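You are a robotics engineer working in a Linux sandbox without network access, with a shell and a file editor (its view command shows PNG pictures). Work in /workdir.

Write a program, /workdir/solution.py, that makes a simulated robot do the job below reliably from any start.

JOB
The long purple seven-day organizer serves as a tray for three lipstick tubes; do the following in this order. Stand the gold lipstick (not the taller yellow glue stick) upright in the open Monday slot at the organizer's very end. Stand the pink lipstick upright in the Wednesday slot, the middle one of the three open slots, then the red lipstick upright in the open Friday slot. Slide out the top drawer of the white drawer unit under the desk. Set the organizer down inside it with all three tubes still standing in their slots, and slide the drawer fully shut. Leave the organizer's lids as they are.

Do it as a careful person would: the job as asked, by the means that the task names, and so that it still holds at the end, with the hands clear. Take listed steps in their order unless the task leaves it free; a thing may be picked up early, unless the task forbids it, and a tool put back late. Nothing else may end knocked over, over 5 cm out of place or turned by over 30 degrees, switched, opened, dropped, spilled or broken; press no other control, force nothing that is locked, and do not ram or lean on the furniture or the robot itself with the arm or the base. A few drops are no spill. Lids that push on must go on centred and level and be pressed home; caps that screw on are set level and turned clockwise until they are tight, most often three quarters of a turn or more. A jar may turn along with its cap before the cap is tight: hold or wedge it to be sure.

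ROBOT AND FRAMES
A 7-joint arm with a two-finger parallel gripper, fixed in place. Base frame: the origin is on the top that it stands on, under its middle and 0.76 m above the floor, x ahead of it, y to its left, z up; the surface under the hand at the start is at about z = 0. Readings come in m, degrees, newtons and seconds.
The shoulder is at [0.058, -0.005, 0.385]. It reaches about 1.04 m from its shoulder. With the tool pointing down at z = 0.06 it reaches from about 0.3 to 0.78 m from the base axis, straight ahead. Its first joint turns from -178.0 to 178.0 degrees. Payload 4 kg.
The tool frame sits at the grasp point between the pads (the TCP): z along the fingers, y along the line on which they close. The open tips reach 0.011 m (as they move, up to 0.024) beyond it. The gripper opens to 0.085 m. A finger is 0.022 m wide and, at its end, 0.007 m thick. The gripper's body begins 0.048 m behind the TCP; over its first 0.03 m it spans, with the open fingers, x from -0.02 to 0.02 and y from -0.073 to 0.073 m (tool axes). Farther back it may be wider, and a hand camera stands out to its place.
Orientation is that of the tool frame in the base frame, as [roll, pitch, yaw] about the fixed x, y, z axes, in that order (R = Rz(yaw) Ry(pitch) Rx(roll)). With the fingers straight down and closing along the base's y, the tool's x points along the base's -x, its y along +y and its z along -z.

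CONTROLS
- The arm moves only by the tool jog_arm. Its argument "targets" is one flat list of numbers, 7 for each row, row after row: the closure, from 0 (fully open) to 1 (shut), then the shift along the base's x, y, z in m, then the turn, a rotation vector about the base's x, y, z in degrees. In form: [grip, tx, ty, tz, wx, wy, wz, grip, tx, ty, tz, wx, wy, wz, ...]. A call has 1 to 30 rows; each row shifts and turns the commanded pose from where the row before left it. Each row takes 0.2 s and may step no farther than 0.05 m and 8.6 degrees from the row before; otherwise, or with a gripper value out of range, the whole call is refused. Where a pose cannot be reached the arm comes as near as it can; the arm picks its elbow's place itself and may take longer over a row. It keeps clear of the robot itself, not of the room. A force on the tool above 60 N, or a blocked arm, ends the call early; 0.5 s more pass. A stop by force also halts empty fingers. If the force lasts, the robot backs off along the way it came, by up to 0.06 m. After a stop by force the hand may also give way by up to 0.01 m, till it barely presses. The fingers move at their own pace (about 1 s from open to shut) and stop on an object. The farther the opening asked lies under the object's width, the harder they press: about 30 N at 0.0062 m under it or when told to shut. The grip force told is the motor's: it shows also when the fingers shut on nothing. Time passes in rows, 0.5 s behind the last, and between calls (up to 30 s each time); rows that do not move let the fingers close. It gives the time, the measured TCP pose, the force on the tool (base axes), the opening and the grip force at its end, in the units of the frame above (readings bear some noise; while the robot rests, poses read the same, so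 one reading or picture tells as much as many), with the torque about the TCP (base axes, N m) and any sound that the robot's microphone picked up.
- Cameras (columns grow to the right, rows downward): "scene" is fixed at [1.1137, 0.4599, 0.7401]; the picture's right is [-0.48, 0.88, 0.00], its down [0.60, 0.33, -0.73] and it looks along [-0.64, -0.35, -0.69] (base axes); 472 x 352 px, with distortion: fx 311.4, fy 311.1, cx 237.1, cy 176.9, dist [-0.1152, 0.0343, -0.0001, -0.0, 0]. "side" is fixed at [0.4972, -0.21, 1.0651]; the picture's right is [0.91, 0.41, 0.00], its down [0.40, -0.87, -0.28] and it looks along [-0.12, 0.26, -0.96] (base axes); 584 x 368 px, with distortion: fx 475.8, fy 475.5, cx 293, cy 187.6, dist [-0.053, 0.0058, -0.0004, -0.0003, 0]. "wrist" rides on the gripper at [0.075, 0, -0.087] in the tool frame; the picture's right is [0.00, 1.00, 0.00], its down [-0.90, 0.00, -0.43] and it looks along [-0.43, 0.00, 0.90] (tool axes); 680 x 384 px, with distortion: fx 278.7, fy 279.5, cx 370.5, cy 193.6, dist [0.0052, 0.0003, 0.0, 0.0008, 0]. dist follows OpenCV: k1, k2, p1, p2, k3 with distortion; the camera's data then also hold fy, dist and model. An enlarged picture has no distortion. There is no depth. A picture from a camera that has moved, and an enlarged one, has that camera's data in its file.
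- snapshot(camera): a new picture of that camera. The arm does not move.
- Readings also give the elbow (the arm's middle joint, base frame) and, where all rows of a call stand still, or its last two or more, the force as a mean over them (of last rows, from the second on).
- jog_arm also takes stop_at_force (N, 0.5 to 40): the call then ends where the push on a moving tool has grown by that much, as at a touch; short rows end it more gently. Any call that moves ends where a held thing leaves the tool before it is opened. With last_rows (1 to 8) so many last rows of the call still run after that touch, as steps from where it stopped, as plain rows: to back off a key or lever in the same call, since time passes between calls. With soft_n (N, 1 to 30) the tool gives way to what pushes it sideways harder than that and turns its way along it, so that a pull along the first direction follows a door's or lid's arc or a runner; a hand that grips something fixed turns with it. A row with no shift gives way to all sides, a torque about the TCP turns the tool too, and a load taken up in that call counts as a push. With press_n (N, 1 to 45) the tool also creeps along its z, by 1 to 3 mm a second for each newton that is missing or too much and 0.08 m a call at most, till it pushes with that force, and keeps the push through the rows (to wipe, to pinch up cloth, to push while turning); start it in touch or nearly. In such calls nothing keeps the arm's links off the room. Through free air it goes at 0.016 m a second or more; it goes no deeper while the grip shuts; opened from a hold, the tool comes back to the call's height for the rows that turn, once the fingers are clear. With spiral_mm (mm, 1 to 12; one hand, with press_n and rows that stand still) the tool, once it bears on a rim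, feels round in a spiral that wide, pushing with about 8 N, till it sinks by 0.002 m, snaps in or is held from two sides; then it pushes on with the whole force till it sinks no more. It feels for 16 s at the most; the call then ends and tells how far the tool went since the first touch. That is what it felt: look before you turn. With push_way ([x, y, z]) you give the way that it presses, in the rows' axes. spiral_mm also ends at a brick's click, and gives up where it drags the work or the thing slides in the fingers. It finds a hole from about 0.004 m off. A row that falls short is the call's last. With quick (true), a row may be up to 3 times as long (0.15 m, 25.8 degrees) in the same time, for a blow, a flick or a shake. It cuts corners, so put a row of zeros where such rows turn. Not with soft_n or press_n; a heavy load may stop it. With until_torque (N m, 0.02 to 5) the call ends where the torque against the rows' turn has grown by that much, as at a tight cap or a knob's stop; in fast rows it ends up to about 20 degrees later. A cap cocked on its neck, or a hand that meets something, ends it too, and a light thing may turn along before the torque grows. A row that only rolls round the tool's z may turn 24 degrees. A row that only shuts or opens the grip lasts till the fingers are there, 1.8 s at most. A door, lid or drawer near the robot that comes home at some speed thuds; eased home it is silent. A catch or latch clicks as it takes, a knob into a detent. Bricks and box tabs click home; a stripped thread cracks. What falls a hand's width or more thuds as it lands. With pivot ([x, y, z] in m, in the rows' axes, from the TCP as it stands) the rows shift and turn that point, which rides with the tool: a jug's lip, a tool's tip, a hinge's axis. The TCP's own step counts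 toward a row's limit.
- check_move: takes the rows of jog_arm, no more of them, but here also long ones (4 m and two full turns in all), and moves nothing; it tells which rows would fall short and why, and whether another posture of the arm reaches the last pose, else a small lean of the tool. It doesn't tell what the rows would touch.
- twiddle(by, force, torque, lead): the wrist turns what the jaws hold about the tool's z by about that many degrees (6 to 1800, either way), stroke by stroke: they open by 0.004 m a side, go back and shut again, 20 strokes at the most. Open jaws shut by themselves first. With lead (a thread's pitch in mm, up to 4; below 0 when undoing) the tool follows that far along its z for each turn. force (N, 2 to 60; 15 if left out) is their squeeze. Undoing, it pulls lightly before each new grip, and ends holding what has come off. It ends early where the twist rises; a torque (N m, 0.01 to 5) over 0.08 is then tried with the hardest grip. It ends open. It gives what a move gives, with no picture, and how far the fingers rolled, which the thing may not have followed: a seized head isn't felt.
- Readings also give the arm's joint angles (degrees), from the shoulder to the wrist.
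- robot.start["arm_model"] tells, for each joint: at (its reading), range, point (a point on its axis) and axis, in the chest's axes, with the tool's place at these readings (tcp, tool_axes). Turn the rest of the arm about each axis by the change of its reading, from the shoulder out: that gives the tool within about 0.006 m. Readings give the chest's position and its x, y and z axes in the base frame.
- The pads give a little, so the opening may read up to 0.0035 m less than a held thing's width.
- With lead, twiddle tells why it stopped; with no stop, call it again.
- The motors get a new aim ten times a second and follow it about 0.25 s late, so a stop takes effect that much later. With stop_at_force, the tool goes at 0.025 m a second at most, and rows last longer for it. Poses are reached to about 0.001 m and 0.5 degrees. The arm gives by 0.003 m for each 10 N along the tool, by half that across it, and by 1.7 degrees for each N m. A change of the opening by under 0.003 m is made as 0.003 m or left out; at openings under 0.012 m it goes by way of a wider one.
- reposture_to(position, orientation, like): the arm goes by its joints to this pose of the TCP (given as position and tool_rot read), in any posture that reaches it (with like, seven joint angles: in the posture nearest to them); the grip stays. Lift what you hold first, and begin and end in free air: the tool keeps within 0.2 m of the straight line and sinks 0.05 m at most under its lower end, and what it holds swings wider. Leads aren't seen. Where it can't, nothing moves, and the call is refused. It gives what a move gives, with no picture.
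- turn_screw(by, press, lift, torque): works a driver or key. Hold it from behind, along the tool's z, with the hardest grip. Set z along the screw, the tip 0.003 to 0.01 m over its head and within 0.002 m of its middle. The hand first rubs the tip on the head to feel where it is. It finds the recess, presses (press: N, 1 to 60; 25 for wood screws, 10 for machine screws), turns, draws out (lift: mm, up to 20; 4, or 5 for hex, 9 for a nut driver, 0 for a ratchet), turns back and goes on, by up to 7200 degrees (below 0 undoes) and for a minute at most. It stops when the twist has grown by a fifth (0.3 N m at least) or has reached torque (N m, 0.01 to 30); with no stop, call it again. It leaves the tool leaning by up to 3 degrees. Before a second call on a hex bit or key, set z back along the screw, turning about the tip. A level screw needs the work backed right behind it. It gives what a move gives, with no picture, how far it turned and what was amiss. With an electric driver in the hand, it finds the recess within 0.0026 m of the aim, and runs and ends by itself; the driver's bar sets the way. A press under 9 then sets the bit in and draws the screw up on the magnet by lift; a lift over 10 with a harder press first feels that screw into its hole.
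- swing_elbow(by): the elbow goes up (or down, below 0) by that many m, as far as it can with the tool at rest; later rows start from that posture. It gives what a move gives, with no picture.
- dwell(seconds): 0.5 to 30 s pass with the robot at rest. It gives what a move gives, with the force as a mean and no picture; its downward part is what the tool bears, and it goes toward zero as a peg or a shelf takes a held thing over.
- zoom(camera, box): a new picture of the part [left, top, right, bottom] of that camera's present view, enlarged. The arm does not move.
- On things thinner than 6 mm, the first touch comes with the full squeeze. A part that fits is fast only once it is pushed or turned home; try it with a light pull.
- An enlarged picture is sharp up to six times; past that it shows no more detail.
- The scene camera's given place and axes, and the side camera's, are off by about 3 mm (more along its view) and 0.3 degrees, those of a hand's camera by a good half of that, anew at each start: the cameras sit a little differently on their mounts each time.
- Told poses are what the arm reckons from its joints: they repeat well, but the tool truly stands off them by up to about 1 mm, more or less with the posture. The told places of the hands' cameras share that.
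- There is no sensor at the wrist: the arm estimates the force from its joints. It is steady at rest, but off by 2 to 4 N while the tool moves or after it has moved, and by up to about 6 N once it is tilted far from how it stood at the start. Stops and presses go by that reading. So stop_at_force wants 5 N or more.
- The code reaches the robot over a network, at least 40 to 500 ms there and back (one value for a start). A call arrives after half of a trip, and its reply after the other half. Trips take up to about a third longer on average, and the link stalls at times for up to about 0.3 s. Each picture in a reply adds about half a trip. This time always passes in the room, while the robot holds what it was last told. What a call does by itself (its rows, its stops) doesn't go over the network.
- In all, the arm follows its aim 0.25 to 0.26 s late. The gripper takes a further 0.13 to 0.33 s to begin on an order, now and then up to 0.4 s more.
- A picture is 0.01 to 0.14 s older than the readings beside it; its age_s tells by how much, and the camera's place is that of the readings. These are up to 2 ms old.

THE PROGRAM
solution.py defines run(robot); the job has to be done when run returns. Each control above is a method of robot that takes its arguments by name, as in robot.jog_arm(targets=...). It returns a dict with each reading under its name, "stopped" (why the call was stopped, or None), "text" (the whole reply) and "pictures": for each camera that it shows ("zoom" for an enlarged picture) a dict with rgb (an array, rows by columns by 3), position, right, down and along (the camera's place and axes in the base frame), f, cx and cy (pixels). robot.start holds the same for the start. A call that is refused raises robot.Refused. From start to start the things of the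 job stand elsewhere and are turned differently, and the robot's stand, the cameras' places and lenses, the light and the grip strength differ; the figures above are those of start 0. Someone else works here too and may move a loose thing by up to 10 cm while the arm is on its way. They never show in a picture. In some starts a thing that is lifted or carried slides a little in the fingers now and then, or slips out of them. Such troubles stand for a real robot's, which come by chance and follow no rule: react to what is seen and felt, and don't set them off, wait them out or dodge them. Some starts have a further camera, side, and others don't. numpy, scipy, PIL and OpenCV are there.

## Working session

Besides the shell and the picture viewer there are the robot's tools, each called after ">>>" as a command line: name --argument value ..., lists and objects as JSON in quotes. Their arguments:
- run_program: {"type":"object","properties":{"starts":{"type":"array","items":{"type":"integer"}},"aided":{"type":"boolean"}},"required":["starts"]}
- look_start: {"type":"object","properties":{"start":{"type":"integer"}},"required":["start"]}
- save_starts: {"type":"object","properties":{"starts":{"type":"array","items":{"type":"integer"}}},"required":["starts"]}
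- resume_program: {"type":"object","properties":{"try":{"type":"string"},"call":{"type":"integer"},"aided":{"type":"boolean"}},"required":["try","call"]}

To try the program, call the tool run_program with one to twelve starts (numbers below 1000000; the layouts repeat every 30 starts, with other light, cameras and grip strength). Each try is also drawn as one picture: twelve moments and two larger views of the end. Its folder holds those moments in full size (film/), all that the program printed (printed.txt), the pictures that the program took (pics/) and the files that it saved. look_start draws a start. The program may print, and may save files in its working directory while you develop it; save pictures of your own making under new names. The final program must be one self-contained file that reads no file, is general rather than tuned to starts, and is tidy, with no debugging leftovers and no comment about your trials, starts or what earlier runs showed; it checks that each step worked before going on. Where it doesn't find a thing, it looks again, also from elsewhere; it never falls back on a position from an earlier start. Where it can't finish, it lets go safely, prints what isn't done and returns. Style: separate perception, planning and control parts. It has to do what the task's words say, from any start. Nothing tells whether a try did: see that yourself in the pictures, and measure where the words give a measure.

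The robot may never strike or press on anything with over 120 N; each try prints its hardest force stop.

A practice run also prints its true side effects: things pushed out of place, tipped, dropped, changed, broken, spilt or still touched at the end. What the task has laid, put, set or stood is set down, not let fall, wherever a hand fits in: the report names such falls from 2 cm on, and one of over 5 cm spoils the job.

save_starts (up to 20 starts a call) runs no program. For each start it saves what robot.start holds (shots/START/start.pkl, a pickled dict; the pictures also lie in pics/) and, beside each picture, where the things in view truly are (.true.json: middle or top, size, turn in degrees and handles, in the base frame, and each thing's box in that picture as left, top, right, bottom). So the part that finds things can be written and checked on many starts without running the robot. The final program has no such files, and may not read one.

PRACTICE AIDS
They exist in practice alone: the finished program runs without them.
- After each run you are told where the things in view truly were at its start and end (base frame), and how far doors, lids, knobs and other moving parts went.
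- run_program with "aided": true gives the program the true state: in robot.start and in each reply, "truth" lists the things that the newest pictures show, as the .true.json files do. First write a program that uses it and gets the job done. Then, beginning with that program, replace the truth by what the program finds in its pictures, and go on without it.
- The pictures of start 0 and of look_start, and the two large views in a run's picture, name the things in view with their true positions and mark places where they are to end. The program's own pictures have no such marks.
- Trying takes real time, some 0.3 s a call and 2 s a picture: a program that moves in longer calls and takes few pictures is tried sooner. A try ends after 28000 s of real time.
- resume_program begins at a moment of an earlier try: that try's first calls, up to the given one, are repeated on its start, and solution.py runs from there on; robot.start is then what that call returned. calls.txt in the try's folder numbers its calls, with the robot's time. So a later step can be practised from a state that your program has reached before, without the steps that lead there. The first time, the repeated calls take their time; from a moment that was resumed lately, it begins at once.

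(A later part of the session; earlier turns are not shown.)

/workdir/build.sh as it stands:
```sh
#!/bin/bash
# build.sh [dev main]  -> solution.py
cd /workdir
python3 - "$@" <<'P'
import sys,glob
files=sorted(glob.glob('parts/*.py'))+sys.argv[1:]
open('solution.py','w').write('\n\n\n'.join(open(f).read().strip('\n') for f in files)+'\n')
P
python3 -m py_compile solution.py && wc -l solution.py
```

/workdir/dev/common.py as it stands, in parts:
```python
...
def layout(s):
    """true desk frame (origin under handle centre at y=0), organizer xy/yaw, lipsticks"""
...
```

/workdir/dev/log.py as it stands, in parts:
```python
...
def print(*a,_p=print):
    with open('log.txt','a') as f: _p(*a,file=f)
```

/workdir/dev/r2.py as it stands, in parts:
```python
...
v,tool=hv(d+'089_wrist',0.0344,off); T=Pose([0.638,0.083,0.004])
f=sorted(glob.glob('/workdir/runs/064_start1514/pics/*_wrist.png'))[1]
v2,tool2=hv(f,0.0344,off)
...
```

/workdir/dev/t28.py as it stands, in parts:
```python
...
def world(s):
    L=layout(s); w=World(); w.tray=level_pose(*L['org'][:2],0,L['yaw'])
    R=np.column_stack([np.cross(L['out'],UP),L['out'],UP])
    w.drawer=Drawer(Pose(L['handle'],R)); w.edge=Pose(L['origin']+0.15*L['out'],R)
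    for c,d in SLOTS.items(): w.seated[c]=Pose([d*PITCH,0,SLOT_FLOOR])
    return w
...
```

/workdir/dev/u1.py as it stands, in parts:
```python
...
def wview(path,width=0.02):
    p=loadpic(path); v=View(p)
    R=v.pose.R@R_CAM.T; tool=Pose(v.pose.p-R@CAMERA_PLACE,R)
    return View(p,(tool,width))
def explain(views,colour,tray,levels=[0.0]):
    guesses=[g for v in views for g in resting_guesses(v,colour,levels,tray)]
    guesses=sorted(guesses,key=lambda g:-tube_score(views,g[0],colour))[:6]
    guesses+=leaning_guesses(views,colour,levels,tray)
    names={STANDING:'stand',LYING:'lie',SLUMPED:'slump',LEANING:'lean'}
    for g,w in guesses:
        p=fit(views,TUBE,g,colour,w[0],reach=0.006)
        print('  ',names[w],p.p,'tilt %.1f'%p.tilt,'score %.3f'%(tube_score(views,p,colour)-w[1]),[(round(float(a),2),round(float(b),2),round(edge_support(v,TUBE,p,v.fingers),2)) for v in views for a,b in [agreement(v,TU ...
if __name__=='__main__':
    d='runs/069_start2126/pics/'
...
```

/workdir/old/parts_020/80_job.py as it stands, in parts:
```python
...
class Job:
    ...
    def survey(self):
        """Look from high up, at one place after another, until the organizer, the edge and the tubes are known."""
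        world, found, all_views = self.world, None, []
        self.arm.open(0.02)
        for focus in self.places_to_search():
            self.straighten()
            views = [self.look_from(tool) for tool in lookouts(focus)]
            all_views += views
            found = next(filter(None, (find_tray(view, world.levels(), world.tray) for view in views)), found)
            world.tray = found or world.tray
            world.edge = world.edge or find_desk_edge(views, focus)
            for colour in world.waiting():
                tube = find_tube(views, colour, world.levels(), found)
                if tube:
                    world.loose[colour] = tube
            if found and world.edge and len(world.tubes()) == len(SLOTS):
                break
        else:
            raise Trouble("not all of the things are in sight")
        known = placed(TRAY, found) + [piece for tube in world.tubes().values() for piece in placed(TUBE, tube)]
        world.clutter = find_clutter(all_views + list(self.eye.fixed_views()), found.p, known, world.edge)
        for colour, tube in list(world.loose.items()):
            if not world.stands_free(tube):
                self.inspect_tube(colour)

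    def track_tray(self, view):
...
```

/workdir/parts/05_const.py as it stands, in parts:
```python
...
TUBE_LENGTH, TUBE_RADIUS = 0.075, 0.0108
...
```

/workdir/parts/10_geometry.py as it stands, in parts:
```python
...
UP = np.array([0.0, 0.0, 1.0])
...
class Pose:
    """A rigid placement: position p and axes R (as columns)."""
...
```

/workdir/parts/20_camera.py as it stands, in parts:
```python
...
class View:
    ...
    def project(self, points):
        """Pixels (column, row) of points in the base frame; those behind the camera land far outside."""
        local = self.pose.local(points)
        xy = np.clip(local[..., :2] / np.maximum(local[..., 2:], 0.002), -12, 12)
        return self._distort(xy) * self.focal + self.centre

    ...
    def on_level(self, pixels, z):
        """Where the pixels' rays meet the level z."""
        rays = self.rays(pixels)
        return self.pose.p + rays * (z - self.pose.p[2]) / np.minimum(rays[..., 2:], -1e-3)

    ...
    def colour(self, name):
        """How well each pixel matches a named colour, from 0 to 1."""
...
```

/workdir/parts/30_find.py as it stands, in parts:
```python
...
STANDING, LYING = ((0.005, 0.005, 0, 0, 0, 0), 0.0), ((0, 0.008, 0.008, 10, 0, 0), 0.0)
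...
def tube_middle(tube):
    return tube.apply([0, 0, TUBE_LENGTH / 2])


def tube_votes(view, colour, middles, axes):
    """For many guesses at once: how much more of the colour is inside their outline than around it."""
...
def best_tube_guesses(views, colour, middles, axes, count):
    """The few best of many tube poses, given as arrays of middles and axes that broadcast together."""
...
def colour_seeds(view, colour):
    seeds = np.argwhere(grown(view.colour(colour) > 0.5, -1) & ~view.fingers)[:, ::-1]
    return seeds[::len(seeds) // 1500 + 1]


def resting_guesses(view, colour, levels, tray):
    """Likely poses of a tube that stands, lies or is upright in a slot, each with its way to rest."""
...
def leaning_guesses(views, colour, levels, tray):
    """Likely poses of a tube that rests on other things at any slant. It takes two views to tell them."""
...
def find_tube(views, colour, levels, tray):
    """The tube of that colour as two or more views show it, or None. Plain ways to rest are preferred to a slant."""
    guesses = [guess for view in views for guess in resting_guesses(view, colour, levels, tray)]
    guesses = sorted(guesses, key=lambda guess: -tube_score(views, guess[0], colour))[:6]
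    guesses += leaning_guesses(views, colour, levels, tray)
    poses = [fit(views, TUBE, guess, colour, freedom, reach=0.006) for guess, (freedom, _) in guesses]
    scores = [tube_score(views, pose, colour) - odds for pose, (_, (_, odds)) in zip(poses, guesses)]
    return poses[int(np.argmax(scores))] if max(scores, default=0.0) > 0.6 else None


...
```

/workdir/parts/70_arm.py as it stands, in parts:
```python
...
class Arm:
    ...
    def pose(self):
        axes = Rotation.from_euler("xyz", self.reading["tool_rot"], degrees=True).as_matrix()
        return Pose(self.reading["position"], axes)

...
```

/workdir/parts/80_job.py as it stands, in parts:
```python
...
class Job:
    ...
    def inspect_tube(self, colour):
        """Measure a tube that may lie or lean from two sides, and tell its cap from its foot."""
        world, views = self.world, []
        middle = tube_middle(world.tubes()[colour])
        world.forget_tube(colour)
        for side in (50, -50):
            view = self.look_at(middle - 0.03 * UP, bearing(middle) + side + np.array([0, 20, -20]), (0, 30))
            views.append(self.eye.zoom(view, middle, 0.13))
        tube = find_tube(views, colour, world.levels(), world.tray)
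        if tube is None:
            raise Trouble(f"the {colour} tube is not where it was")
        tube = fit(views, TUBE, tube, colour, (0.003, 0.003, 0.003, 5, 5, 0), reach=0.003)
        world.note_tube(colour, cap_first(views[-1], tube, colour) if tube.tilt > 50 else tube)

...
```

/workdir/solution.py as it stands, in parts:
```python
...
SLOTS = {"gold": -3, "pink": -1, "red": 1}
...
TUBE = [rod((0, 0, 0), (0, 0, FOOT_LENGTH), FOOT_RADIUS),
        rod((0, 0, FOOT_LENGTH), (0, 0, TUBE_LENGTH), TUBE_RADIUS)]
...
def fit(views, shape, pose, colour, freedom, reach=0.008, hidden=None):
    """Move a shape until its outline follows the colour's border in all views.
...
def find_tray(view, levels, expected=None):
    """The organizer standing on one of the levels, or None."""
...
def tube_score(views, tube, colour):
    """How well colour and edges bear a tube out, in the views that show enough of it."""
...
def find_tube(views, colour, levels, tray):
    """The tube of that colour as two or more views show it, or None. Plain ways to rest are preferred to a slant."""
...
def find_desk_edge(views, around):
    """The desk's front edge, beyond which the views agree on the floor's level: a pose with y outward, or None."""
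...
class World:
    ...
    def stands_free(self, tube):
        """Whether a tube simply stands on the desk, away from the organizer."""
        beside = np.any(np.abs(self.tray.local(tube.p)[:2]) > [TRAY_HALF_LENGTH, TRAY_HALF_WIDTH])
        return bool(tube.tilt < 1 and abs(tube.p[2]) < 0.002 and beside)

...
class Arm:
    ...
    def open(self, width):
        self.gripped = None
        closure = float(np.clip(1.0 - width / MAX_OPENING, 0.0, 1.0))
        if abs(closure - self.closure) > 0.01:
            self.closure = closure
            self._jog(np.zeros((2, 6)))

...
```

View /tmp/w2123.png

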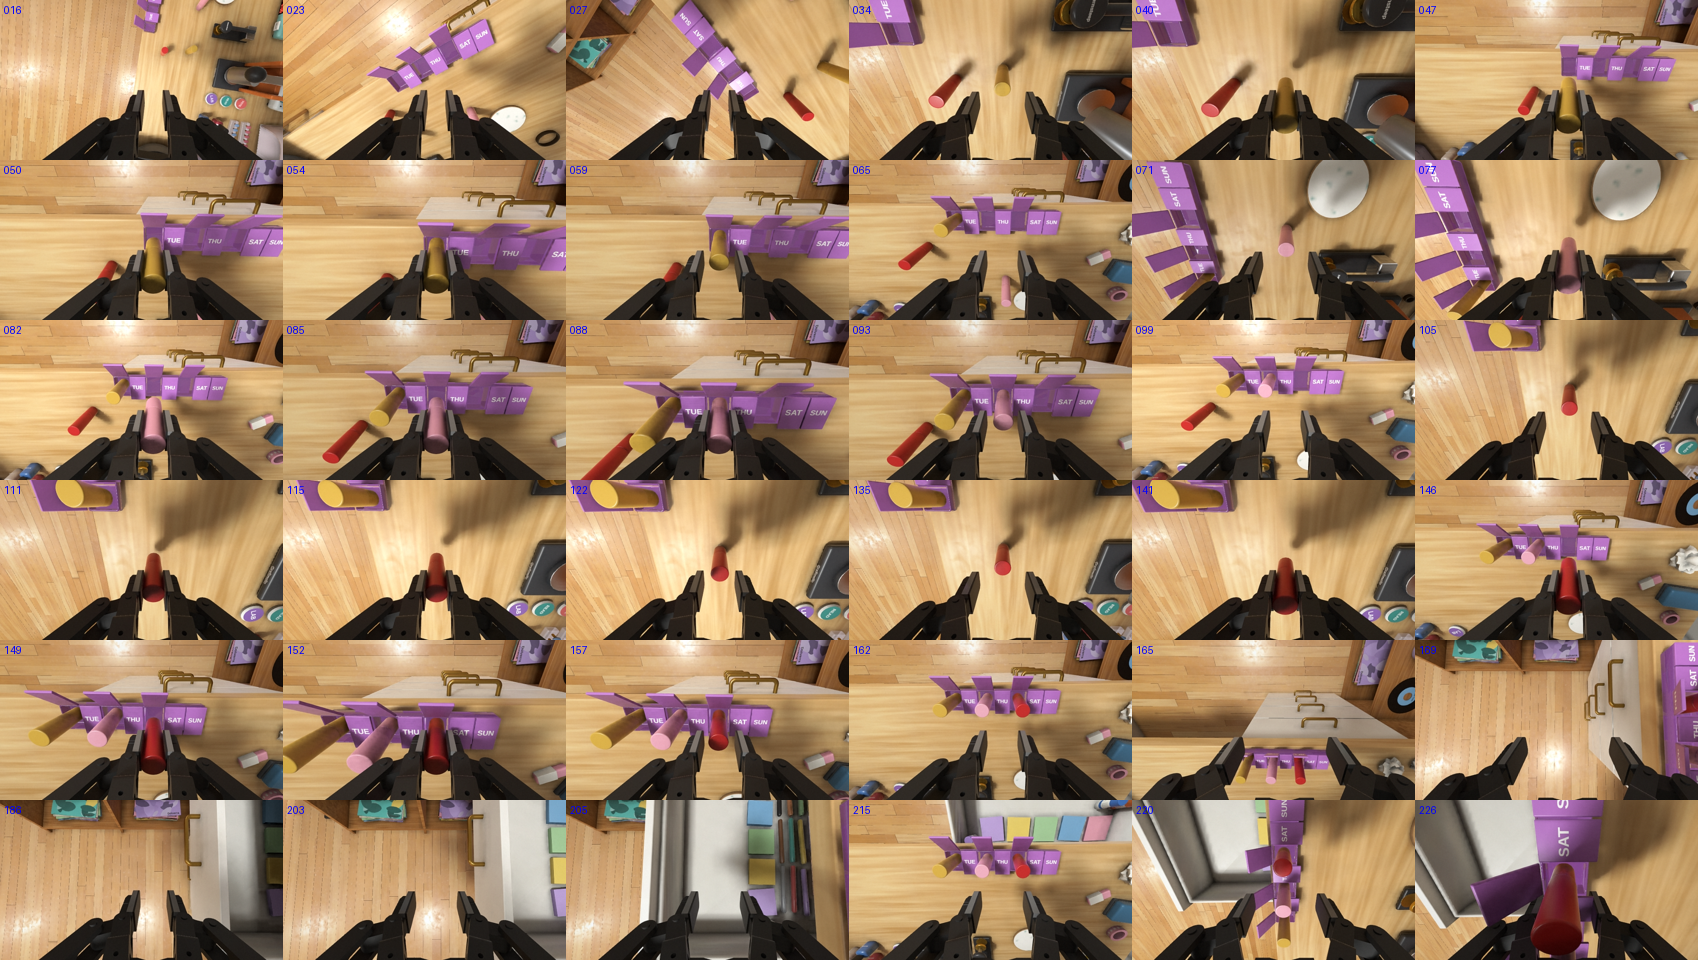

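View /tmp/w2128.png

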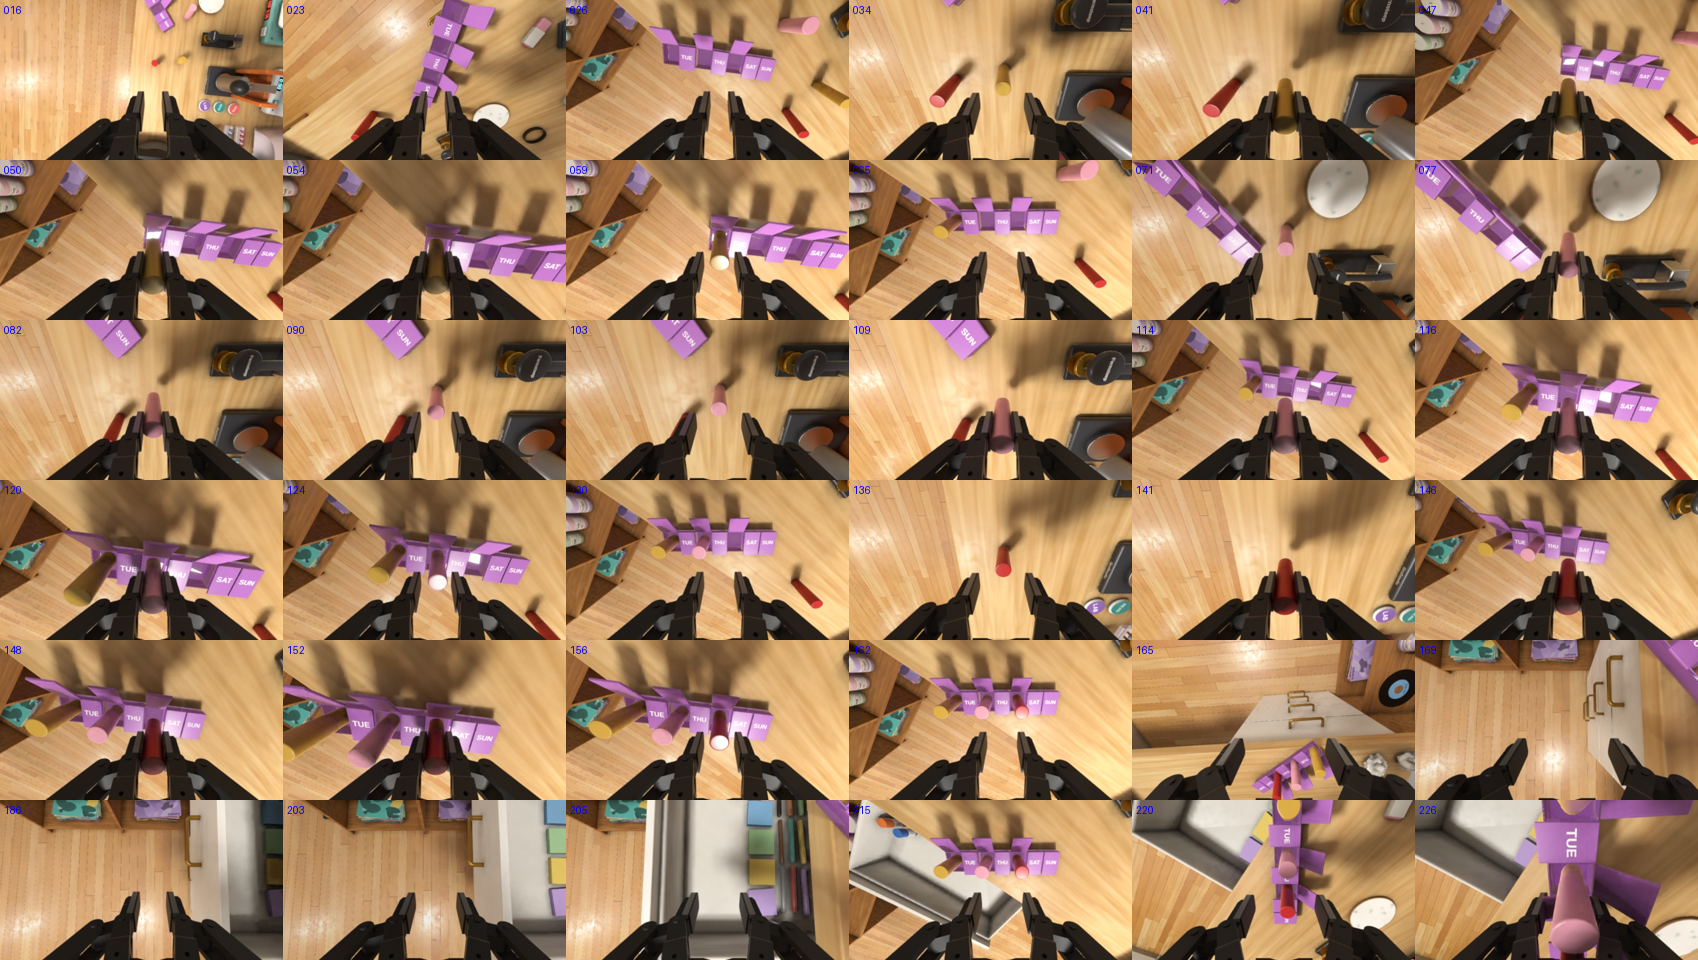

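```bash
cd /workdir && python3 - <<'E'
f='parts/80_job.py'; s=open(f).read()
old="""        tube = fit(views, TUBE, tube, colour, (0.003, 0.003, 0.003, 5, 5, 0), reach=0.003)
"""
new="""        if not world.stands_free(tube):
            tube = fit(views, TUBE, tube, colour, (0.003, 0.003, 0.003, 5, 5, 0), reach=0.003)
"""
assert s.count(old)==1; open(f,'w').write(s.replace(old,new))
E
./build.sh && diff solution.py old/solution_067.py; cat > dev/u2.py <<'E'
import sys; sys.path.insert(0,'/workdir/dev')
from u1 import *
d='runs/069_start2120/pics/'
fs=sorted(glob.glob(d+'*_wrist.png'))[1:7]; print(fs)
for V in ([wview(f) for f in fs[:3]],[wview(f) for f in fs[3:]]):
    tray=next(filter(None,(find_tray(v,[0.0]) for v in V)),None); print(tray and (tray.p,tray.yaw))
    e=find_desk_edge(V,tray.p); print('edge',e and (e.p,e.yaw))
    for c in SLOTS:
        t=find_tube(V,c,[0.0],tray); print(c,t and (t.p,t.tilt,tube_score(V,t,c)))
        if t is None: explain(V,c,tray)
E
python3 dev/u2.py
```

```text
1812 solution.py
1449,1450c1449
<         if not world.stands_free(tube):
<             tube = fit(views, TUBE, tube, colour, (0.003, 0.003, 0.003, 5, 5, 0), reach=0.003)
---
>         tube = fit(views, TUBE, tube, colour, (0.003, 0.003, 0.003, 5, 5, 0), reach=0.003)
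['runs/069_start2120/pics/011_wrist.png', 'runs/069_start2120/pics/013_wrist.png', 'runs/069_start2120/pics/015_wrist.png', 'runs/069_start2120/pics/025_wrist.png', 'runs/069_start2120/pics/028_wrist.png', 'runs/069_start2120/pics/030_wrist.png']
(array([ 0.7232,  0.0351, -0.0015]), 81.78973909753073)
edge (array([0.7273, 0.1507, 0.    ]), -2.0)
gold (array([ 0.4885, -0.0499, -0.    ]), 0.0, np.float32(0.90581954))
pink (array([ 0.6488, -0.0593, -0.    ]), 0.0, np.float32(0.93783396))
red None
   lie [ 0.6656 -0.352   0.0108] tilt 90.0 score 0.405 [(0.43, 0.93, 0.97), (1.0, 0.11, 0.62), (0.75, 0.27, 0.83)]
   lie [ 0.672  -0.3532  0.0108] tilt 90.0 score 0.448 [(0.44, 0.76, 1.0), (1.0, 0.13, 0.66), (0.75, 0.34, 0.87)]
   lie [ 0.6418 -0.352   0.0108] tilt 90.0 score 0.489 [(0.53, 0.49, 0.97), (1.0, 0.07, 0.72), (0.89, 0.19, 0.86)]
   lie [ 0.6422 -0.3519  0.0108] tilt 90.0 score 0.495 [(0.53, 0.49, 0.97), (1.0, 0.07, 0.72), (0.88, 0.2, 0.87)]
   lie [ 0.6583 -0.3514  0.0108] tilt 90.0 score 0.391 [(0.45, 0.83, 0.88), (1.0, 0.1, 0.63), (0.75, 0.25, 0.8)]
   lie [ 0.739  -0.3601  0.0108] tilt 90.0 score 0.512 [(0.49, 0.56, 0.73), (1.0, 0.21, 0.61), (0.62, 0.4, 0.74)]
   lean [ 0.6863 -0.3665 -0.0039] tilt 44.8 score 0.439 [(0.48, 0.65, 1.0), (1.0, 0.18, 0.57), (1.0, 0.27, 0.83)]
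   lean [ 0.7268 -0.3628  0.0029] tilt 52.9 score 0.288 [(0.35, 0.69, 0.95), (1.0, 0.13, 0.61), (0.47, 0.27, 0.73)]
(array([ 0.7229,  0.0354, -0.0013]), 81.79436034880187)
edge (array([0.7188, 0.1529, 0.    ]), 2.0)
gold (array([ 0.4888, -0.0499, -0.    ]), 0.0, np.float32(0.9117876))
pink (array([ 0.6487, -0.0593, -0.    ]), 0.0, np.float32(0.9405177))
red (array([ 0.469 ,  0.0399, -0.    ]), 0.0, np.float32(0.7959552))
```

```bash
cd /workdir && cat > dev/u3.py <<'E'
import sys; sys.path.insert(0,'/workdir/dev')
from u1 import *
from PIL import Image
d='runs/069_start2120/pics/'
fs=sorted(glob.glob(d+'*_wrist.png'))[1:7]
V=[wview(f) for f in fs]; t=Pose([0.47,0.04,0]); W=Image.new('RGB',(6*280,560))
for i,v in enumerate(V):
    u,w=v.project(tube_middle(t)).astype(int); b=(u-35,w-35,u+35,w+35)
    W.paste(Image.fromarray(v.rgb.astype(np.uint8)).crop(b).resize((280,280),Image.NEAREST),(280*i,0))
    m=np.dstack([v.colour('red')*255,v.fingers*120,v.fingers*120]).astype(np.uint8)
    W.paste(Image.fromarray(m).crop(b).resize((280,280),Image.NEAREST),(280*i,280))
    seeds=colour_seeds(v,'red'); M=v.on_level(seeds,TUBE_LENGTH/2); s=tube_votes(v,'red',M,np.tile(UP,(len(M),1)))
    near=np.linalg.norm(M-tube_middle(t),axis=1)<0.02
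    print(i,len(seeds),near.sum(),s[near].max(initial=0),[(g.p[:2].round(3),round(float(tube_votes(v,'red',tube_middle(g)[None],UP[None])[0]),2),round(float(tube_score(V[i//3*3:i//3*3+3],g,'red')),2)) for g in best_tube_guesses([v],'red',M,UP,3)])
W.save('/tmp/u3.png')
E
python3 dev/u3.py
```

```text
0 321 0 0.0 []
1 141 0 0.0 []
2 641 163 1.0 [(array([0.473, 0.045]), 1.0, 0.45), (array([ 0.342, -0.261]), 0.54, 0.26), (array([ 0.336, -0.281]), 0.48, 0.23)]
3 93 0 0.0 []
4 141 0 0.0 []
5 656 159 1.0 [(array([0.473, 0.044]), 1.0, 0.46), (array([ 0.343, -0.261]), 0.54, 0.25), (array([ 0.333, -0.279]), 0.46, 0.22)]
```

View /tmp/u3.png

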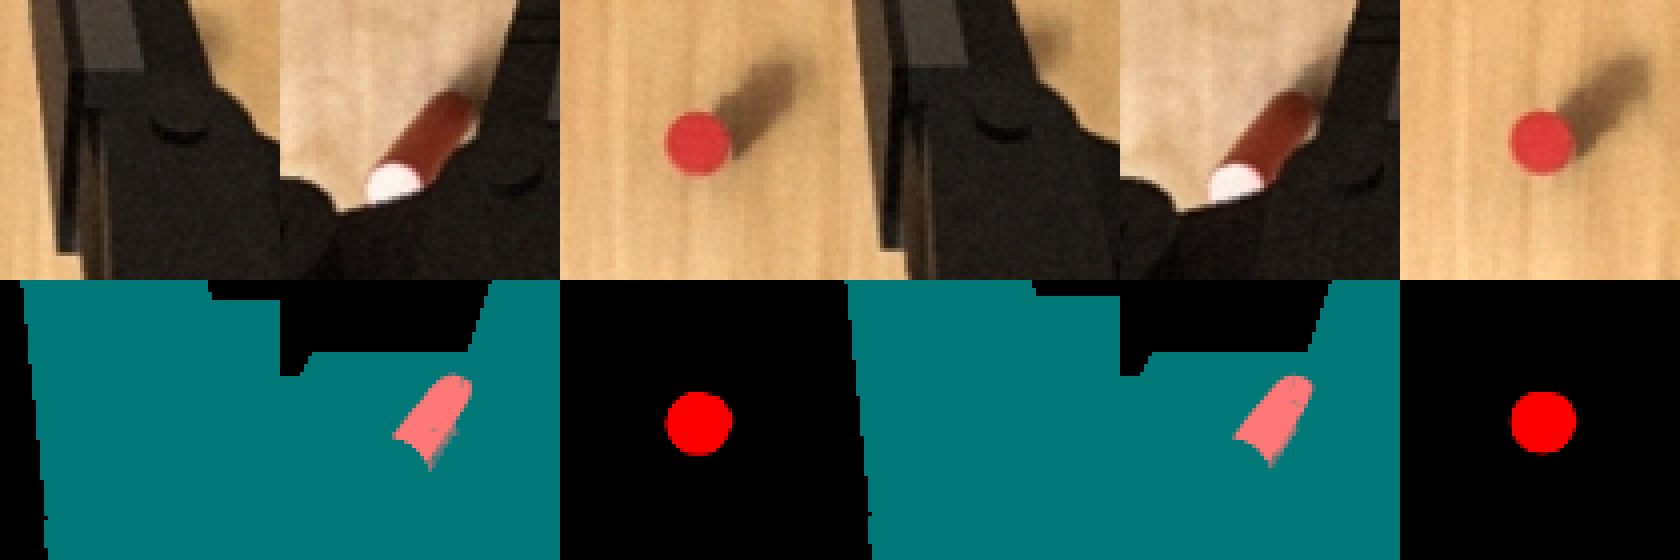

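```bash
cd /workdir && cat > dev/u4.py <<'E'
import os; os.environ['OMP_NUM_THREADS']=os.environ['OPENBLAS_NUM_THREADS']='1'
import sys; sys.path.insert(0,'/workdir/dev')
from u1 import *
from multiprocessing import Pool
cv2.setNumThreads(1)
def find_new(views, colour, levels, tray):
    resting = [guess for view in views for guess in resting_guesses(view, colour, levels, tray)]
    resting.sort(key=lambda guess: -tube_score(views, guess[0], colour))
    guesses = [guess for way in (STANDING, LYING) for guess in [one for one in resting if one[1] == way][:4]]
    guesses += leaning_guesses(views, colour, levels, tray)
    poses = [fit(views, TUBE, guess, colour, freedom, reach=0.006) for guess, (freedom, _) in guesses]
    scores = [tube_score(views, pose, colour) - odds for pose, (_, (_, odds)) in zip(poses, guesses)]
    return (poses[int(np.argmax(scores))] if max(scores, default=0.0) > 0.6 else None),poses,scores
def one(d):
    try:
        s=int(d.split('start')[1]); L=layout(s)['tubes']
        fs=sorted(glob.glob(d+'/pics/*_wrist.png'))[1:4]
        V=[wview(f) for f in fs]
        if len(V)<3 or any(abs(v.pose.p[2]-0.45)>0.01 for v in V) or int(fs[2].split('/')[-1][:3])>20: return None
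        tray=next(filter(None,(find_tray(v,[0.0]) for v in V)),None); R=[]
        for c in SLOTS:
            a=find_tube(V,c,[0.0],tray); b,P,S=find_new(V,c,[0.0],tray)
            f=lambda t: None if t is None else (round(float(np.linalg.norm(t.p-L[c]))*1e3,1),round(t.tilt))
            false=max([float(x) for p,x in zip(P,S) if np.linalg.norm(tube_middle(p)[:2]-L[c][:2])>0.08],default=0)
            R.append((c,f(a),f(b),round(false,2)))
        return d,R
    except Exception as e: return d,repr(e)
if __name__=='__main__':
    ds=[d for d in sorted(glob.glob('runs/0*_start*')) if os.path.exists(d+'/calls.txt')]
    with Pool(os.cpu_count()) as p: out=[r for r in p.map(one,ds,1) if r]
    print(len(ds),len(out))
    for d,R in out:
        if isinstance(R,str): print(d,R); continue
        for c,a,b,f in R:
            if a is None or b is None or a[0]>4 or b[0]>4 or a[1] or b[1] or f>0.57: print(d,c,a,b,f)
E
nproc; time python3 dev/u4.py
```

```text
2
216 42
runs/063_start1516 red (4.6, 0) (4.6, 0) 0.43
runs/069_start2120 red None (1.0, 0) 0.49
runs/069_start2126 red (15.2, 9) (15.2, 9) 0.48
real	3m3.541s
user	5m43.200s
sys	0m14.455s
```

```bash
cd /workdir && python3 - <<'E'
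f='parts/30_find.py'; s=open(f).read()
old="""    guesses = [guess for view in views for guess in resting_guesses(view, colour, levels, tray)]
    guesses = sorted(guesses, key=lambda guess: -tube_score(views, guess[0], colour))[:6]
    guesses += leaning_guesses(views, colour, levels, tray)
"""
new="""    resting = [guess for view in views for guess in resting_guesses(view, colour, levels, tray)]
    resting.sort(key=lambda guess: -tube_score(views, guess[0], colour))
    guesses = leaning_guesses(views, colour, levels, tray)
    for way in (STANDING, LYING):
        guesses += [guess for guess in resting if guess[1] == way][:6]
"""
assert s.count(old)==1; open(f,'w').write(s.replace(old,new))
E
./build.sh && diff solution.py old/solution_067.py; sed -i 's/== way\]\[:4\]/== way][:6]/' dev/u4.py && time python3 dev/u4.py; cp solution.py old/solution_070.py; cp -r parts old/parts_070; md5sum solution.py; ls runs | sed 's/.*start//' | sort -n | uniq | tail -5
```

```text
1814 solution.py
607,611c607,609
<     resting = [guess for view in views for guess in resting_guesses(view, colour, levels, tray)]
<     resting.sort(key=lambda guess: -tube_score(views, guess[0], colour))
<     guesses = leaning_guesses(views, colour, levels, tray)
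<     for way in (STANDING, LYING):
<         guesses += [guess for guess in resting if guess[1] == way][:6]
---
>     guesses = [guess for view in views for guess in resting_guesses(view, colour, levels, tray)]
>     guesses = sorted(guesses, key=lambda guess: -tube_score(views, guess[0], colour))[:6]
>     guesses += leaning_guesses(views, colour, levels, tray)
1451,1452c1449
<         if not world.stands_free(tube):
<             tube = fit(views, TUBE, tube, colour, (0.003, 0.003, 0.003, 5, 5, 0), reach=0.003)
---
>         tube = fit(views, TUBE, tube, colour, (0.003, 0.003, 0.003, 5, 5, 0), reach=0.003)
216 42
runs/063_start1516 red (4.6, 0) (4.6, 0) 0.43
runs/069_start2126 red (15.2, 9) (15.2, 9) 0.48
511bf6b01def1f2446b2033f3f3c5d14  solution.py
7451
8562
30011
30077
30081
real	3m23.273s
user	6m22.547s
sys	0m13.609s
```

>>> run_program --starts '[2126,2120]'

```text
start 2126: the program ran to its end; ended at 436 s after 213 calls; force stops 0; side effects: none; picture: runs/070_start2126/film.png
truly, at the start (base frame, m): lipstick middle [0.44, -0.05, 0.033], turned 0.0 degrees; pill organizer Monday cell top [0.534, 0.115, 0.004], turned -30.0 degrees; lipstick middle [0.6, -0.06, 0.033], turned 0.0 degrees; pill organizer Wednesday cell top [0.587, 0.084, 0.004], turned -30.0 degrees; lipstick middle [0.42, 0.04, 0.033], turned 0.0 degrees; pill organizer Friday cell top [0.641, 0.052, 0.004], turned -30.0 degrees; desk top drawer middle [0.715, -0.13, -0.171], slid to 0.0 (shut 0.0, open 0.447); pill organizer middle [0.614, 0.068, 0.01], turned -30.0 degrees; pill organizer monday lid middle [0.551, 0.144, 0.039], turned to 125.0 degrees (shut 0.0, open 125.0); pill organizer wednesday lid middle [0.604, 0.113, 0.039], turned to 125.0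 degrees (shut 0.0, open 125.0); pill organizer tuesday lid middle [0.559, 0.097, 0.022], turned to -0.0 degrees (shut 0.0, open 125.0); lipstick cap middle [0.42, 0.04, 0.052], turned 0.0 degrees; pill organizer friday lid middle [0.658, 0.082, 0.039], turned to 125.0 degrees (shut 0.0, open 125.0); pill organizer thursday lid middle [0.612, 0.065, 0.022], turned to -0.0 degrees (shut 0.0, open 125.0); lipstick cap middle [0.44, -0.05, 0.052], turned 0.0 degrees; pill organizer saturday lid middle [0.666, 0.034, 0.022], turned to -0.0 degrees (shut 0.0, open 125.0)
truly, at the end (base frame, m): lipstick middle [0.525, -0.031, -0.169], turned 91.0 degrees; lipstick middle [0.649, -0.031, -0.169], turned 90.0 degrees; desk top drawer middle [0.715, -0.13, -0.171], slid to 0.0 (shut 0.0, open 0.447); pill organizer middle [0.615, -0.031, -0.196], turned 0.0 degrees; pill organizer wednesday lid middle [0.584, 0.002, -0.167], turned to 125.0 degrees (shut 0.0, open 125.0); pill organizer monday lid middle [0.522, 0.002, -0.167], turned to 125.0 degrees (shut 0.0, open 125.0); pill organizer friday lid middle [0.646, 0.003, -0.167], turned to 125.0 degrees (shut 0.0, open 125.0); lipstick cap middle [0.584, -0.029, -0.151], turned 120.0 degrees; lipstick cap middle [0.525, -0.031, -0.151], turned 91.0 degrees; lipstick cap middle [0.649, -0.031, -0.151], turned 90.0 degrees; eraser middle [0.82, 0.01, 0.006], turned -150.0 degrees; crumpled paper middle [0.869, 0.076, 0.023], turned 40.0 degrees; pill organizer tuesday lid middle [0.553, -0.035, -0.184], turned to -0.0 degrees (shut 0.0, open 125.0); pill organizer thursday lid middle [0.615, -0.034, -0.184], turned to 0.0 degrees (shut 0.0, open 125.0); pill organizer saturday lid middle [0.677, -0.034, -0.184], turned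 to -0.0 degrees (shut 0.0, open 125.0); pill organizer sunday lid middle [0.708, -0.034, -0.184], turned to -0.0 degrees (shut 0.0, open 125.0)
truly, parts that move: desk top drawer slides from 0 (shut) to 447 (open) mm: 0 at the start, 0 to 301.5 on the way, 0 at the end; pill organizer monday lid turns from 0 (shut) to 125 (open) degrees: 125 at the start, 125 to 125 on the way, 125 at the end; pill organizer wednesday lid turns from 0 (shut) to 125 (open) degrees: 125 at the start, 125 to 125 on the way, 125 at the end; pill organizer tuesday lid turns from 0 (shut) to 125 (open) degrees: -0 at the start, -0 to -0 on the way, -0 at the end; pill organizer friday lid turns from 0 (shut) to 125 (open) degrees: 125 at the start, 125 to 125 on the way, 125 at the end; pill organizer thursday lid turns from 0 (shut) to 125 (open) degrees: -0 at the start, -0 to 0.1 on the way, 0 at the end; pill organizer saturday lid turns from 0 (shut) to 125 (open) degrees: -0 at the start, -0 to -0 on the way, -0 at the end; badge press lever turns from 0 (shut) to 21 (open) degrees: -0 at the start, -0 to -0 on the way, -0 at the end
The job is done.

start 2120: the program ran to its end; ended at 357 s after 204 calls; force stops 0; side effects: none; picture: runs/070_start2120/film.png
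truly, at the start (base frame, m): lipstick middle [0.49, -0.05, 0.033], turned 0.0 degrees; pill organizer Monday cell top [0.711, -0.057, 0.004], turned 82.0 degrees; lipstick middle [0.65, -0.06, 0.033], turned 0.0 degrees; pill organizer Wednesday cell top [0.72, 0.004, 0.004], turned 82.0 degrees; lipstick middle [0.47, 0.04, 0.033], turned 0.0 degrees; pill organizer Friday cell top [0.728, 0.066, 0.004], turned 82.0 degrees; desk top drawer middle [0.765, -0.13, -0.171], slid to 0.0 (shut 0.0, open 0.447); pill organizer middle [0.724, 0.035, 0.01], turned 82.0 degrees; badge press lever middle [0.43, -0.207, 0.117], turned to -0.0 degrees (shut 0.0, open 21.0); lipstick cap middle [0.49, -0.05, 0.052], turned 0.0 degrees; seal embosser lever middle [0.58, -0.168, 0.046], turned to -0.0 degrees (shut 0.0, open 7.0); lipstick cap middle [0.65, -0.06, 0.052], turned 0.0 degrees; pill organizer monday lid middle [0.677, -0.052, 0.039], turned to 125.0 degrees (shut 0.0, open 125.0); lipstick cap middle [0.47, 0.04, 0.052], turned 0.0 degrees; seal embosser middle [0.58, -0.19, 0.02], turned 180.0 degrees; pill organizer wednesday lid middle [0.686, 0.009, 0.039], turned to 125.0 degrees (shut 0.0, open 125.0)
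truly, at the end (base frame, m): lipstick middle [0.573, -0.033, -0.169], turned -66.0 degrees; lipstick middle [0.696, -0.031, -0.169], turned -126.0 degrees; desk top drawer middle [0.765, -0.13, -0.171], slid to 0.0 (shut 0.0, open 0.447); pill organizer middle [0.666, -0.032, -0.196], turned 1.0 degrees; pill organizer wednesday lid middle [0.634, 0.002, -0.167], turned to 125.0 degrees (shut 0.0, open 125.0); pill organizer monday lid middle [0.572, 0.001, -0.167], turned to 125.0 degrees (shut 0.0, open 125.0); pill organizer friday lid middle [0.696, 0.002, -0.167], turned to 125.0 degrees (shut 0.0, open 125.0); lipstick cap middle [0.638, -0.032, -0.151], turned -112.0 degrees; lipstick cap middle [0.573, -0.033, -0.151], turned -66.0 degrees; lipstick cap middle [0.696, -0.031, -0.151], turned -126.0 degrees; eraser middle [0.87, 0.01, 0.006], turned -150.0 degrees; crumpled paper middle [0.919, 0.076, 0.023], turned 40.0 degrees; pill organizer tuesday lid middle [0.604, -0.035, -0.184], turned to -0.0 degrees (shut 0.0, open 125.0); pill organizer thursday lid middle [0.666, -0.035, -0.184], turned to -0.0 degrees (shut 0.0, open 125.0); pill organizer saturday lid middle [0.728, -0.034, -0.184], turned to -0.0 degrees (shut 0.0, open 125.0); pill organizer sunday lid middle [0.759, -0.034, -0.184], turned to -0.0 degrees (shut 0.0, open 125.0)
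truly, parts that move: desk top drawer slides from 0 (shut) to 447 (open) mm: 0 at the start, 0 to 300.3 on the way, 0 at the end; badge press lever turns from 0 (shut) to 21 (open) degrees: -0 at the start, -0 to -0 on the way, -0 at the end; seal embosser lever turns from 0 (shut) to 7 (open) degrees: -0 at the start, -0 to -0 on the way, -0 at the end; pill organizer monday lid turns from 0 (shut) to 125 (open) degrees: 125 at the start, 125 to 125 on the way, 125 at the end; pill organizer wednesday lid turns from 0 (shut) to 125 (open) degrees: 125 at the start, 125 to 125 on the way, 125 at the end; pill organizer friday lid turns from 0 (shut) to 125 (open) degrees: 125 at the start, 125 to 125 on the way, 125 at the end; pill organizer saturday lid turns from 0 (shut) to 125 (open) degrees: -0 at the start, -0 to -0 on the way, -0 at the end; pill organizer sunday lid turns from 0 (shut) to 125 (open) degrees: -0 at the start, -0 to -0 on the way, -0 at the end
The job is done.
```

>>> run_program --starts '[2402,2403,2406,2408,2410,2414,2417,2420,2421,2423,2426,2428]'

```text
start 2402: the program ran to its end; ended at 413 s after 205 calls; force stops 0; side effects: none; picture: runs/071_start2402/film.png
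truly, at the start (base frame, m): lipstick middle [0.44, -0.05, 0.033], turned 0.0 degrees; pill organizer Monday cell top [0.502, 0.074, 0.004], turned 7.0 degrees; lipstick middle [0.6, -0.06, 0.033], turned 0.0 degrees; pill organizer Wednesday cell top [0.563, 0.082, 0.004], turned 7.0 degrees; lipstick middle [0.42, 0.04, 0.033], turned 0.0 degrees; pill organizer Friday cell top [0.625, 0.09, 0.004], turned 7.0 degrees; desk top drawer middle [0.715, -0.13, -0.171], slid to 0.0 (shut 0.0, open 0.447); pill organizer middle [0.594, 0.086, 0.01], turned 7.0 degrees; pill organizer monday lid middle [0.497, 0.108, 0.039], turned to 125.0 degrees (shut 0.0, open 125.0); pill organizer wednesday lid middle [0.559, 0.116, 0.039], turned to 125.0 degrees (shut 0.0, open 125.0); pill organizer friday lid middle [0.62, 0.124, 0.039], turned to 125.0 degrees (shut 0.0, open 125.0); pill organizer tuesday lid middle [0.533, 0.075, 0.022], turned to -0.0 degrees (shut 0.0, open 125.0); lipstick cap middle [0.42, 0.04, 0.052], turned 0.0 degrees; pill organizer thursday lid middle [0.594, 0.083, 0.022], turned to -0.0 degrees (shut 0.0, open 125.0); pill organizer saturday lid middle [0.656, 0.091, 0.022], turned to -0.0 degrees (shut 0.0, open 125.0); pill organizer sunday lid middle [0.687, 0.095, 0.022], turned to -0.0 degrees (shut 0.0, open 125.0)
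truly, at the end (base frame, m): desk top drawer middle [0.715, -0.13, -0.171], slid to 0.0 (shut 0.0, open 0.447); pill organizer middle [0.616, -0.031, -0.196], turned 0.0 degrees; pill organizer wednesday lid middle [0.585, 0.003, -0.167], turned to 125.0 degrees (shut 0.0, open 125.0); pill organizer monday lid middle [0.523, 0.003, -0.167], turned to 125.0 degrees (shut 0.0, open 125.0); pill organizer friday lid middle [0.647, 0.003, -0.167], turned to 125.0 degrees (shut 0.0, open 125.0); lipstick cap middle [0.585, -0.03, -0.151], turned 83.0 degrees; lipstick cap middle [0.522, -0.031, -0.151], turned 82.0 degrees; lipstick cap middle [0.648, -0.031, -0.151], turned -82.0 degrees; eraser middle [0.82, 0.01, 0.006], turned -150.0 degrees; crumpled paper middle [0.869, 0.076, 0.023], turned 40.0 degrees; pill organizer tuesday lid middle [0.554, -0.034, -0.184], turned to -0.0 degrees (shut 0.0, open 125.0); pill organizer thursday lid middle [0.616, -0.034, -0.184], turned to -0.0 degrees (shut 0.0, open 125.0); pill organizer saturday lid middle [0.678, -0.034, -0.184], turned to -0.0 degrees (shut 0.0, open 125.0); pill organizer sunday lid middle [0.709, -0.034, -0.184], turned to -0.0 degrees (shut 0.0, open 125.0); blank coaster middle [0.67, -0.14, 0.003], turned 0.0 degrees; seal embosser lever middle [0.53, -0.168, 0.046], turned to -0.0 degrees (shut 0.0, open 7.0)
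truly, parts that move: desk top drawer slides from 0 (shut) to 447 (open) mm: 0 at the start, 0 to 300.8 on the way, 0 at the end; pill organizer monday lid turns from 0 (shut) to 125 (open) degrees: 125 at the start, 125 to 125 on the way, 125 at the end; pill organizer wednesday lid turns from 0 (shut) to 125 (open) degrees: 125 at the start, 125 to 125 on the way, 125 at the end; pill organizer friday lid turns from 0 (shut) to 125 (open) degrees: 125 at the start, 125 to 125 on the way, 125 at the end; pill organizer tuesday lid turns from 0 (shut) to 125 (open) degrees: -0 at the start, -0 to -0 on the way, -0 at the end; pill organizer thursday lid turns from 0 (shut) to 125 (open) degrees: -0 at the start, -0 to -0 on the way, -0 at the end; pill organizer saturday lid turns from 0 (shut) to 125 (open) degrees: -0 at the start, -0 to -0 on the way, -0 at the end; pill organizer sunday lid turns from 0 (shut) to 125 (open) degrees: -0 at the start, -0 to -0 on the way, -0 at the end
The job is done.

start 2403: the program ran to its end; ended at 421 s after 207 calls; force stops 0; side effects: none; picture: runs/071_start2403/film.png
truly, at the start (base frame, m): lipstick middle [0.39, -0.05, 0.033], turned 0.0 degrees; pill organizer Monday cell top [0.486, 0.08, 0.004], turned -22.0 degrees; lipstick middle [0.55, -0.06, 0.033], turned 0.0 degrees; pill organizer Wednesday cell top [0.543, 0.057, 0.004], turned -22.0 degrees; lipstick middle [0.37, 0.04, 0.033], turned 0.0 degrees; pill organizer Friday cell top [0.601, 0.033, 0.004], turned -22.0 degrees; desk top drawer middle [0.665, -0.13, -0.171], slid to 0.0 (shut 0.0, open 0.447); pill organizer middle [0.572, 0.045, 0.01], turned -22.0 degrees; pill organizer monday lid middle [0.499, 0.112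, 0.039], turned to 125.0 degrees (shut 0.0, open 125.0); pill organizer wednesday lid middle [0.556, 0.088, 0.039], turned to 125.0 degrees (shut 0.0, open 125.0); lipstick cap middle [0.37, 0.04, 0.052], turned 0.0 degrees; pill organizer tuesday lid middle [0.513, 0.066, 0.022], turned to -0.0 degrees (shut 0.0, open 125.0); pill organizer friday lid middle [0.614, 0.065, 0.039], turned to 125.0 degrees (shut 0.0, open 125.0); pill organizer thursday lid middle [0.571, 0.042, 0.022], turned to -0.0 degrees (shut 0.0, open 125.0); lipstick cap middle [0.39, -0.05, 0.052], turned 0.0 degrees; pill organizer saturday lid middle [0.628, 0.019, 0.022], turned to -0.0 degrees (shut 0.0, open 125.0)
truly, at the end (base frame, m): desk top drawer middle [0.665, -0.13, -0.171], slid to 0.0 (shut 0.0, open 0.447); pill organizer middle [0.566, -0.032, -0.196], turned 1.0 degrees; pill organizer wednesday lid middle [0.534, 0.001, -0.167], turned to 125.0 degrees (shut 0.0, open 125.0); pill organizer monday lid middle [0.472, 0.0, -0.167], turned to 125.0 degrees (shut 0.0, open 125.0); pill organizer friday lid middle [0.596, 0.003, -0.167], turned to 125.0 degrees (shut 0.0, open 125.0); lipstick cap middle [0.536, -0.032, -0.151], turned 68.0 degrees; lipstick cap middle [0.476, -0.034, -0.151], turned 83.0 degrees; lipstick cap middle [0.598, -0.032, -0.151], turned 99.0 degrees; eraser middle [0.77, 0.01, 0.006], turned -150.0 degrees; crumpled paper middle [0.819, 0.076, 0.023], turned 40.0 degrees; pill organizer tuesday lid middle [0.504, -0.036, -0.184], turned to -0.0 degrees (shut 0.0, open 125.0); pill organizer thursday lid middle [0.566, -0.035, -0.184], turned to -0.0 degrees (shut 0.0, open 125.0); pill organizer saturday lid middle [0.628, -0.034, -0.184],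 turned to -0.0 degrees (shut 0.0, open 125.0); pill organizer sunday lid middle [0.659, -0.033, -0.184], turned to -0.0 degrees (shut 0.0, open 125.0); blank coaster middle [0.62, -0.14, 0.003], turned 0.0 degrees; seal embosser lever middle [0.48, -0.168, 0.046], turned to -0.0 degrees (shut 0.0, open 7.0)
truly, parts that move: desk top drawer slides from 0 (shut) to 447 (open) mm: 0 at the start, 0 to 300.8 on the way, 0 at the end; pill organizer monday lid turns from 0 (shut) to 125 (open) degrees: 125 at the start, 125 to 125 on the way, 125 at the end; pill organizer wednesday lid turns from 0 (shut) to 125 (open) degrees: 125 at the start, 125 to 125 on the way, 125 at the end; pill organizer tuesday lid turns from 0 (shut) to 125 (open) degrees: -0 at the start, -0 to -0 on the way, -0 at the end; pill organizer friday lid turns from 0 (shut) to 125 (open) degrees: 125 at the start, 125 to 125 on the way, 125 at the end; pill organizer thursday lid turns from 0 (shut) to 125 (open) degrees: -0 at the start, -0 to -0 on the way, -0 at the end; pill organizer saturday lid turns from 0 (shut) to 125 (open) degrees: -0 at the start, -0 to -0 on the way, -0 at the end; badge press lever turns from 0 (shut) to 21 (open) degrees: -0 at the start, -0 to -0 on the way, -0 at the end
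The job is done.

start 2406: the program ran to its end; ended at 377 s after 209 calls; force stops 0; side effects: none; picture: runs/071_start2406/film.png
truly, at the start (base frame, m): lipstick middle [0.49, -0.05, 0.033], turned 0.0 degrees; pill organizer Monday cell top [0.763, 0.122, 0.004], turned -108.0 degrees; lipstick middle [0.65, -0.06, 0.033], turned 0.0 degrees; pill organizer Wednesday cell top [0.744, 0.063, 0.004], turned -108.0 degrees; lipstick middle [0.47, 0.04, 0.033], turned 0.0 degrees; pill organizer Friday cell top [0.726, 0.003, 0.004], turned -108.0 degrees; desk top drawer middle [0.765, -0.13, -0.171], slid to 0.0 (shut 0.0, open 0.447); pill organizer middle [0.735, 0.033, 0.01], turned -108.0 degrees; lipstick cap middle [0.47, 0.04, 0.052], turned 0.0 degrees; lipstick cap middle [0.49, -0.05, 0.052], turned 0.0 degrees
truly, at the end (base frame, m): desk top drawer middle [0.765, -0.13, -0.171], slid to 0.0 (shut 0.0, open 0.447); pill organizer middle [0.665, -0.031, -0.196], turned 180.0 degrees; lipstick cap middle [0.631, -0.031, -0.151], turned -87.0 degrees; lipstick cap middle [0.693, -0.036, -0.151], turned -58.0 degrees; eraser middle [0.87, 0.01, 0.006], turned -150.0 degrees; pill organizer saturday lid middle [0.603, -0.027, -0.184], turned to -0.0 degrees (shut 0.0, open 125.0); crumpled paper middle [0.919, 0.076, 0.023], turned 40.0 degrees; pill organizer thursday lid middle [0.665, -0.028, -0.184], turned to 0.0 degrees (shut 0.0, open 125.0); pill organizer sunday lid middle [0.572, -0.027, -0.184], turned to -0.0 degrees (shut 0.0, open 125.0); lipstick cap middle [0.759, -0.033, -0.151], turned -88.0 degrees; pill organizer tuesday lid middle [0.727, -0.028, -0.184], turned to -0.0 degrees (shut 0.0,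 open 125.0); pill organizer friday lid middle [0.634, -0.064, -0.167], turned to 125.0 degrees (shut 0.0, open 125.0); pill organizer wednesday lid middle [0.696, -0.065, -0.167], turned to 125.0 degrees (shut 0.0, open 125.0); pill organizer monday lid middle [0.758, -0.065, -0.167], turned to 125.0 degrees (shut 0.0, open 125.0); blank coaster middle [0.72, -0.14, 0.003], turned 0.0 degrees; seal embosser lever middle [0.58, -0.168, 0.046], turned to -0.0 degrees (shut 0.0, open 7.0)
truly, parts that move: desk top drawer slides from 0 (shut) to 447 (open) mm: 0 at the start, 0 to 300.2 on the way, 0 at the end; pill organizer tuesday lid turns from 0 (shut) to 125 (open) degrees: -0 at the start, -0 to -0 on the way, -0 at the end; pill organizer wednesday lid turns from 0 (shut) to 125 (open) degrees: 125 at the start, 125 to 125 on the way, 125 at the end; pill organizer monday lid turns from 0 (shut) to 125 (open) degrees: 125 at the start, 125 to 125 on the way, 125 at the end; pill organizer thursday lid turns from 0 (shut) to 125 (open) degrees: -0 at the start, -0 to 0.1 on the way, 0 at the end; pill organizer friday lid turns from 0 (shut) to 125 (open) degrees: 125 at the start, 125 to 125 on the way, 125 at the end; seal embosser lever turns from 0 (shut) to 7 (open) degrees: -0 at the start, -0 to -0 on the way, -0 at the end; badge press lever turns from 0 (shut) to 21 (open) degrees: -0 at the start, -0 to -0 on the way, -0 at the end
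The job is done.

start 2408: the program ran to its end; ended at 408 s after 223 calls; force stops 0; side effects: none; picture: runs/071_start2408/film.png
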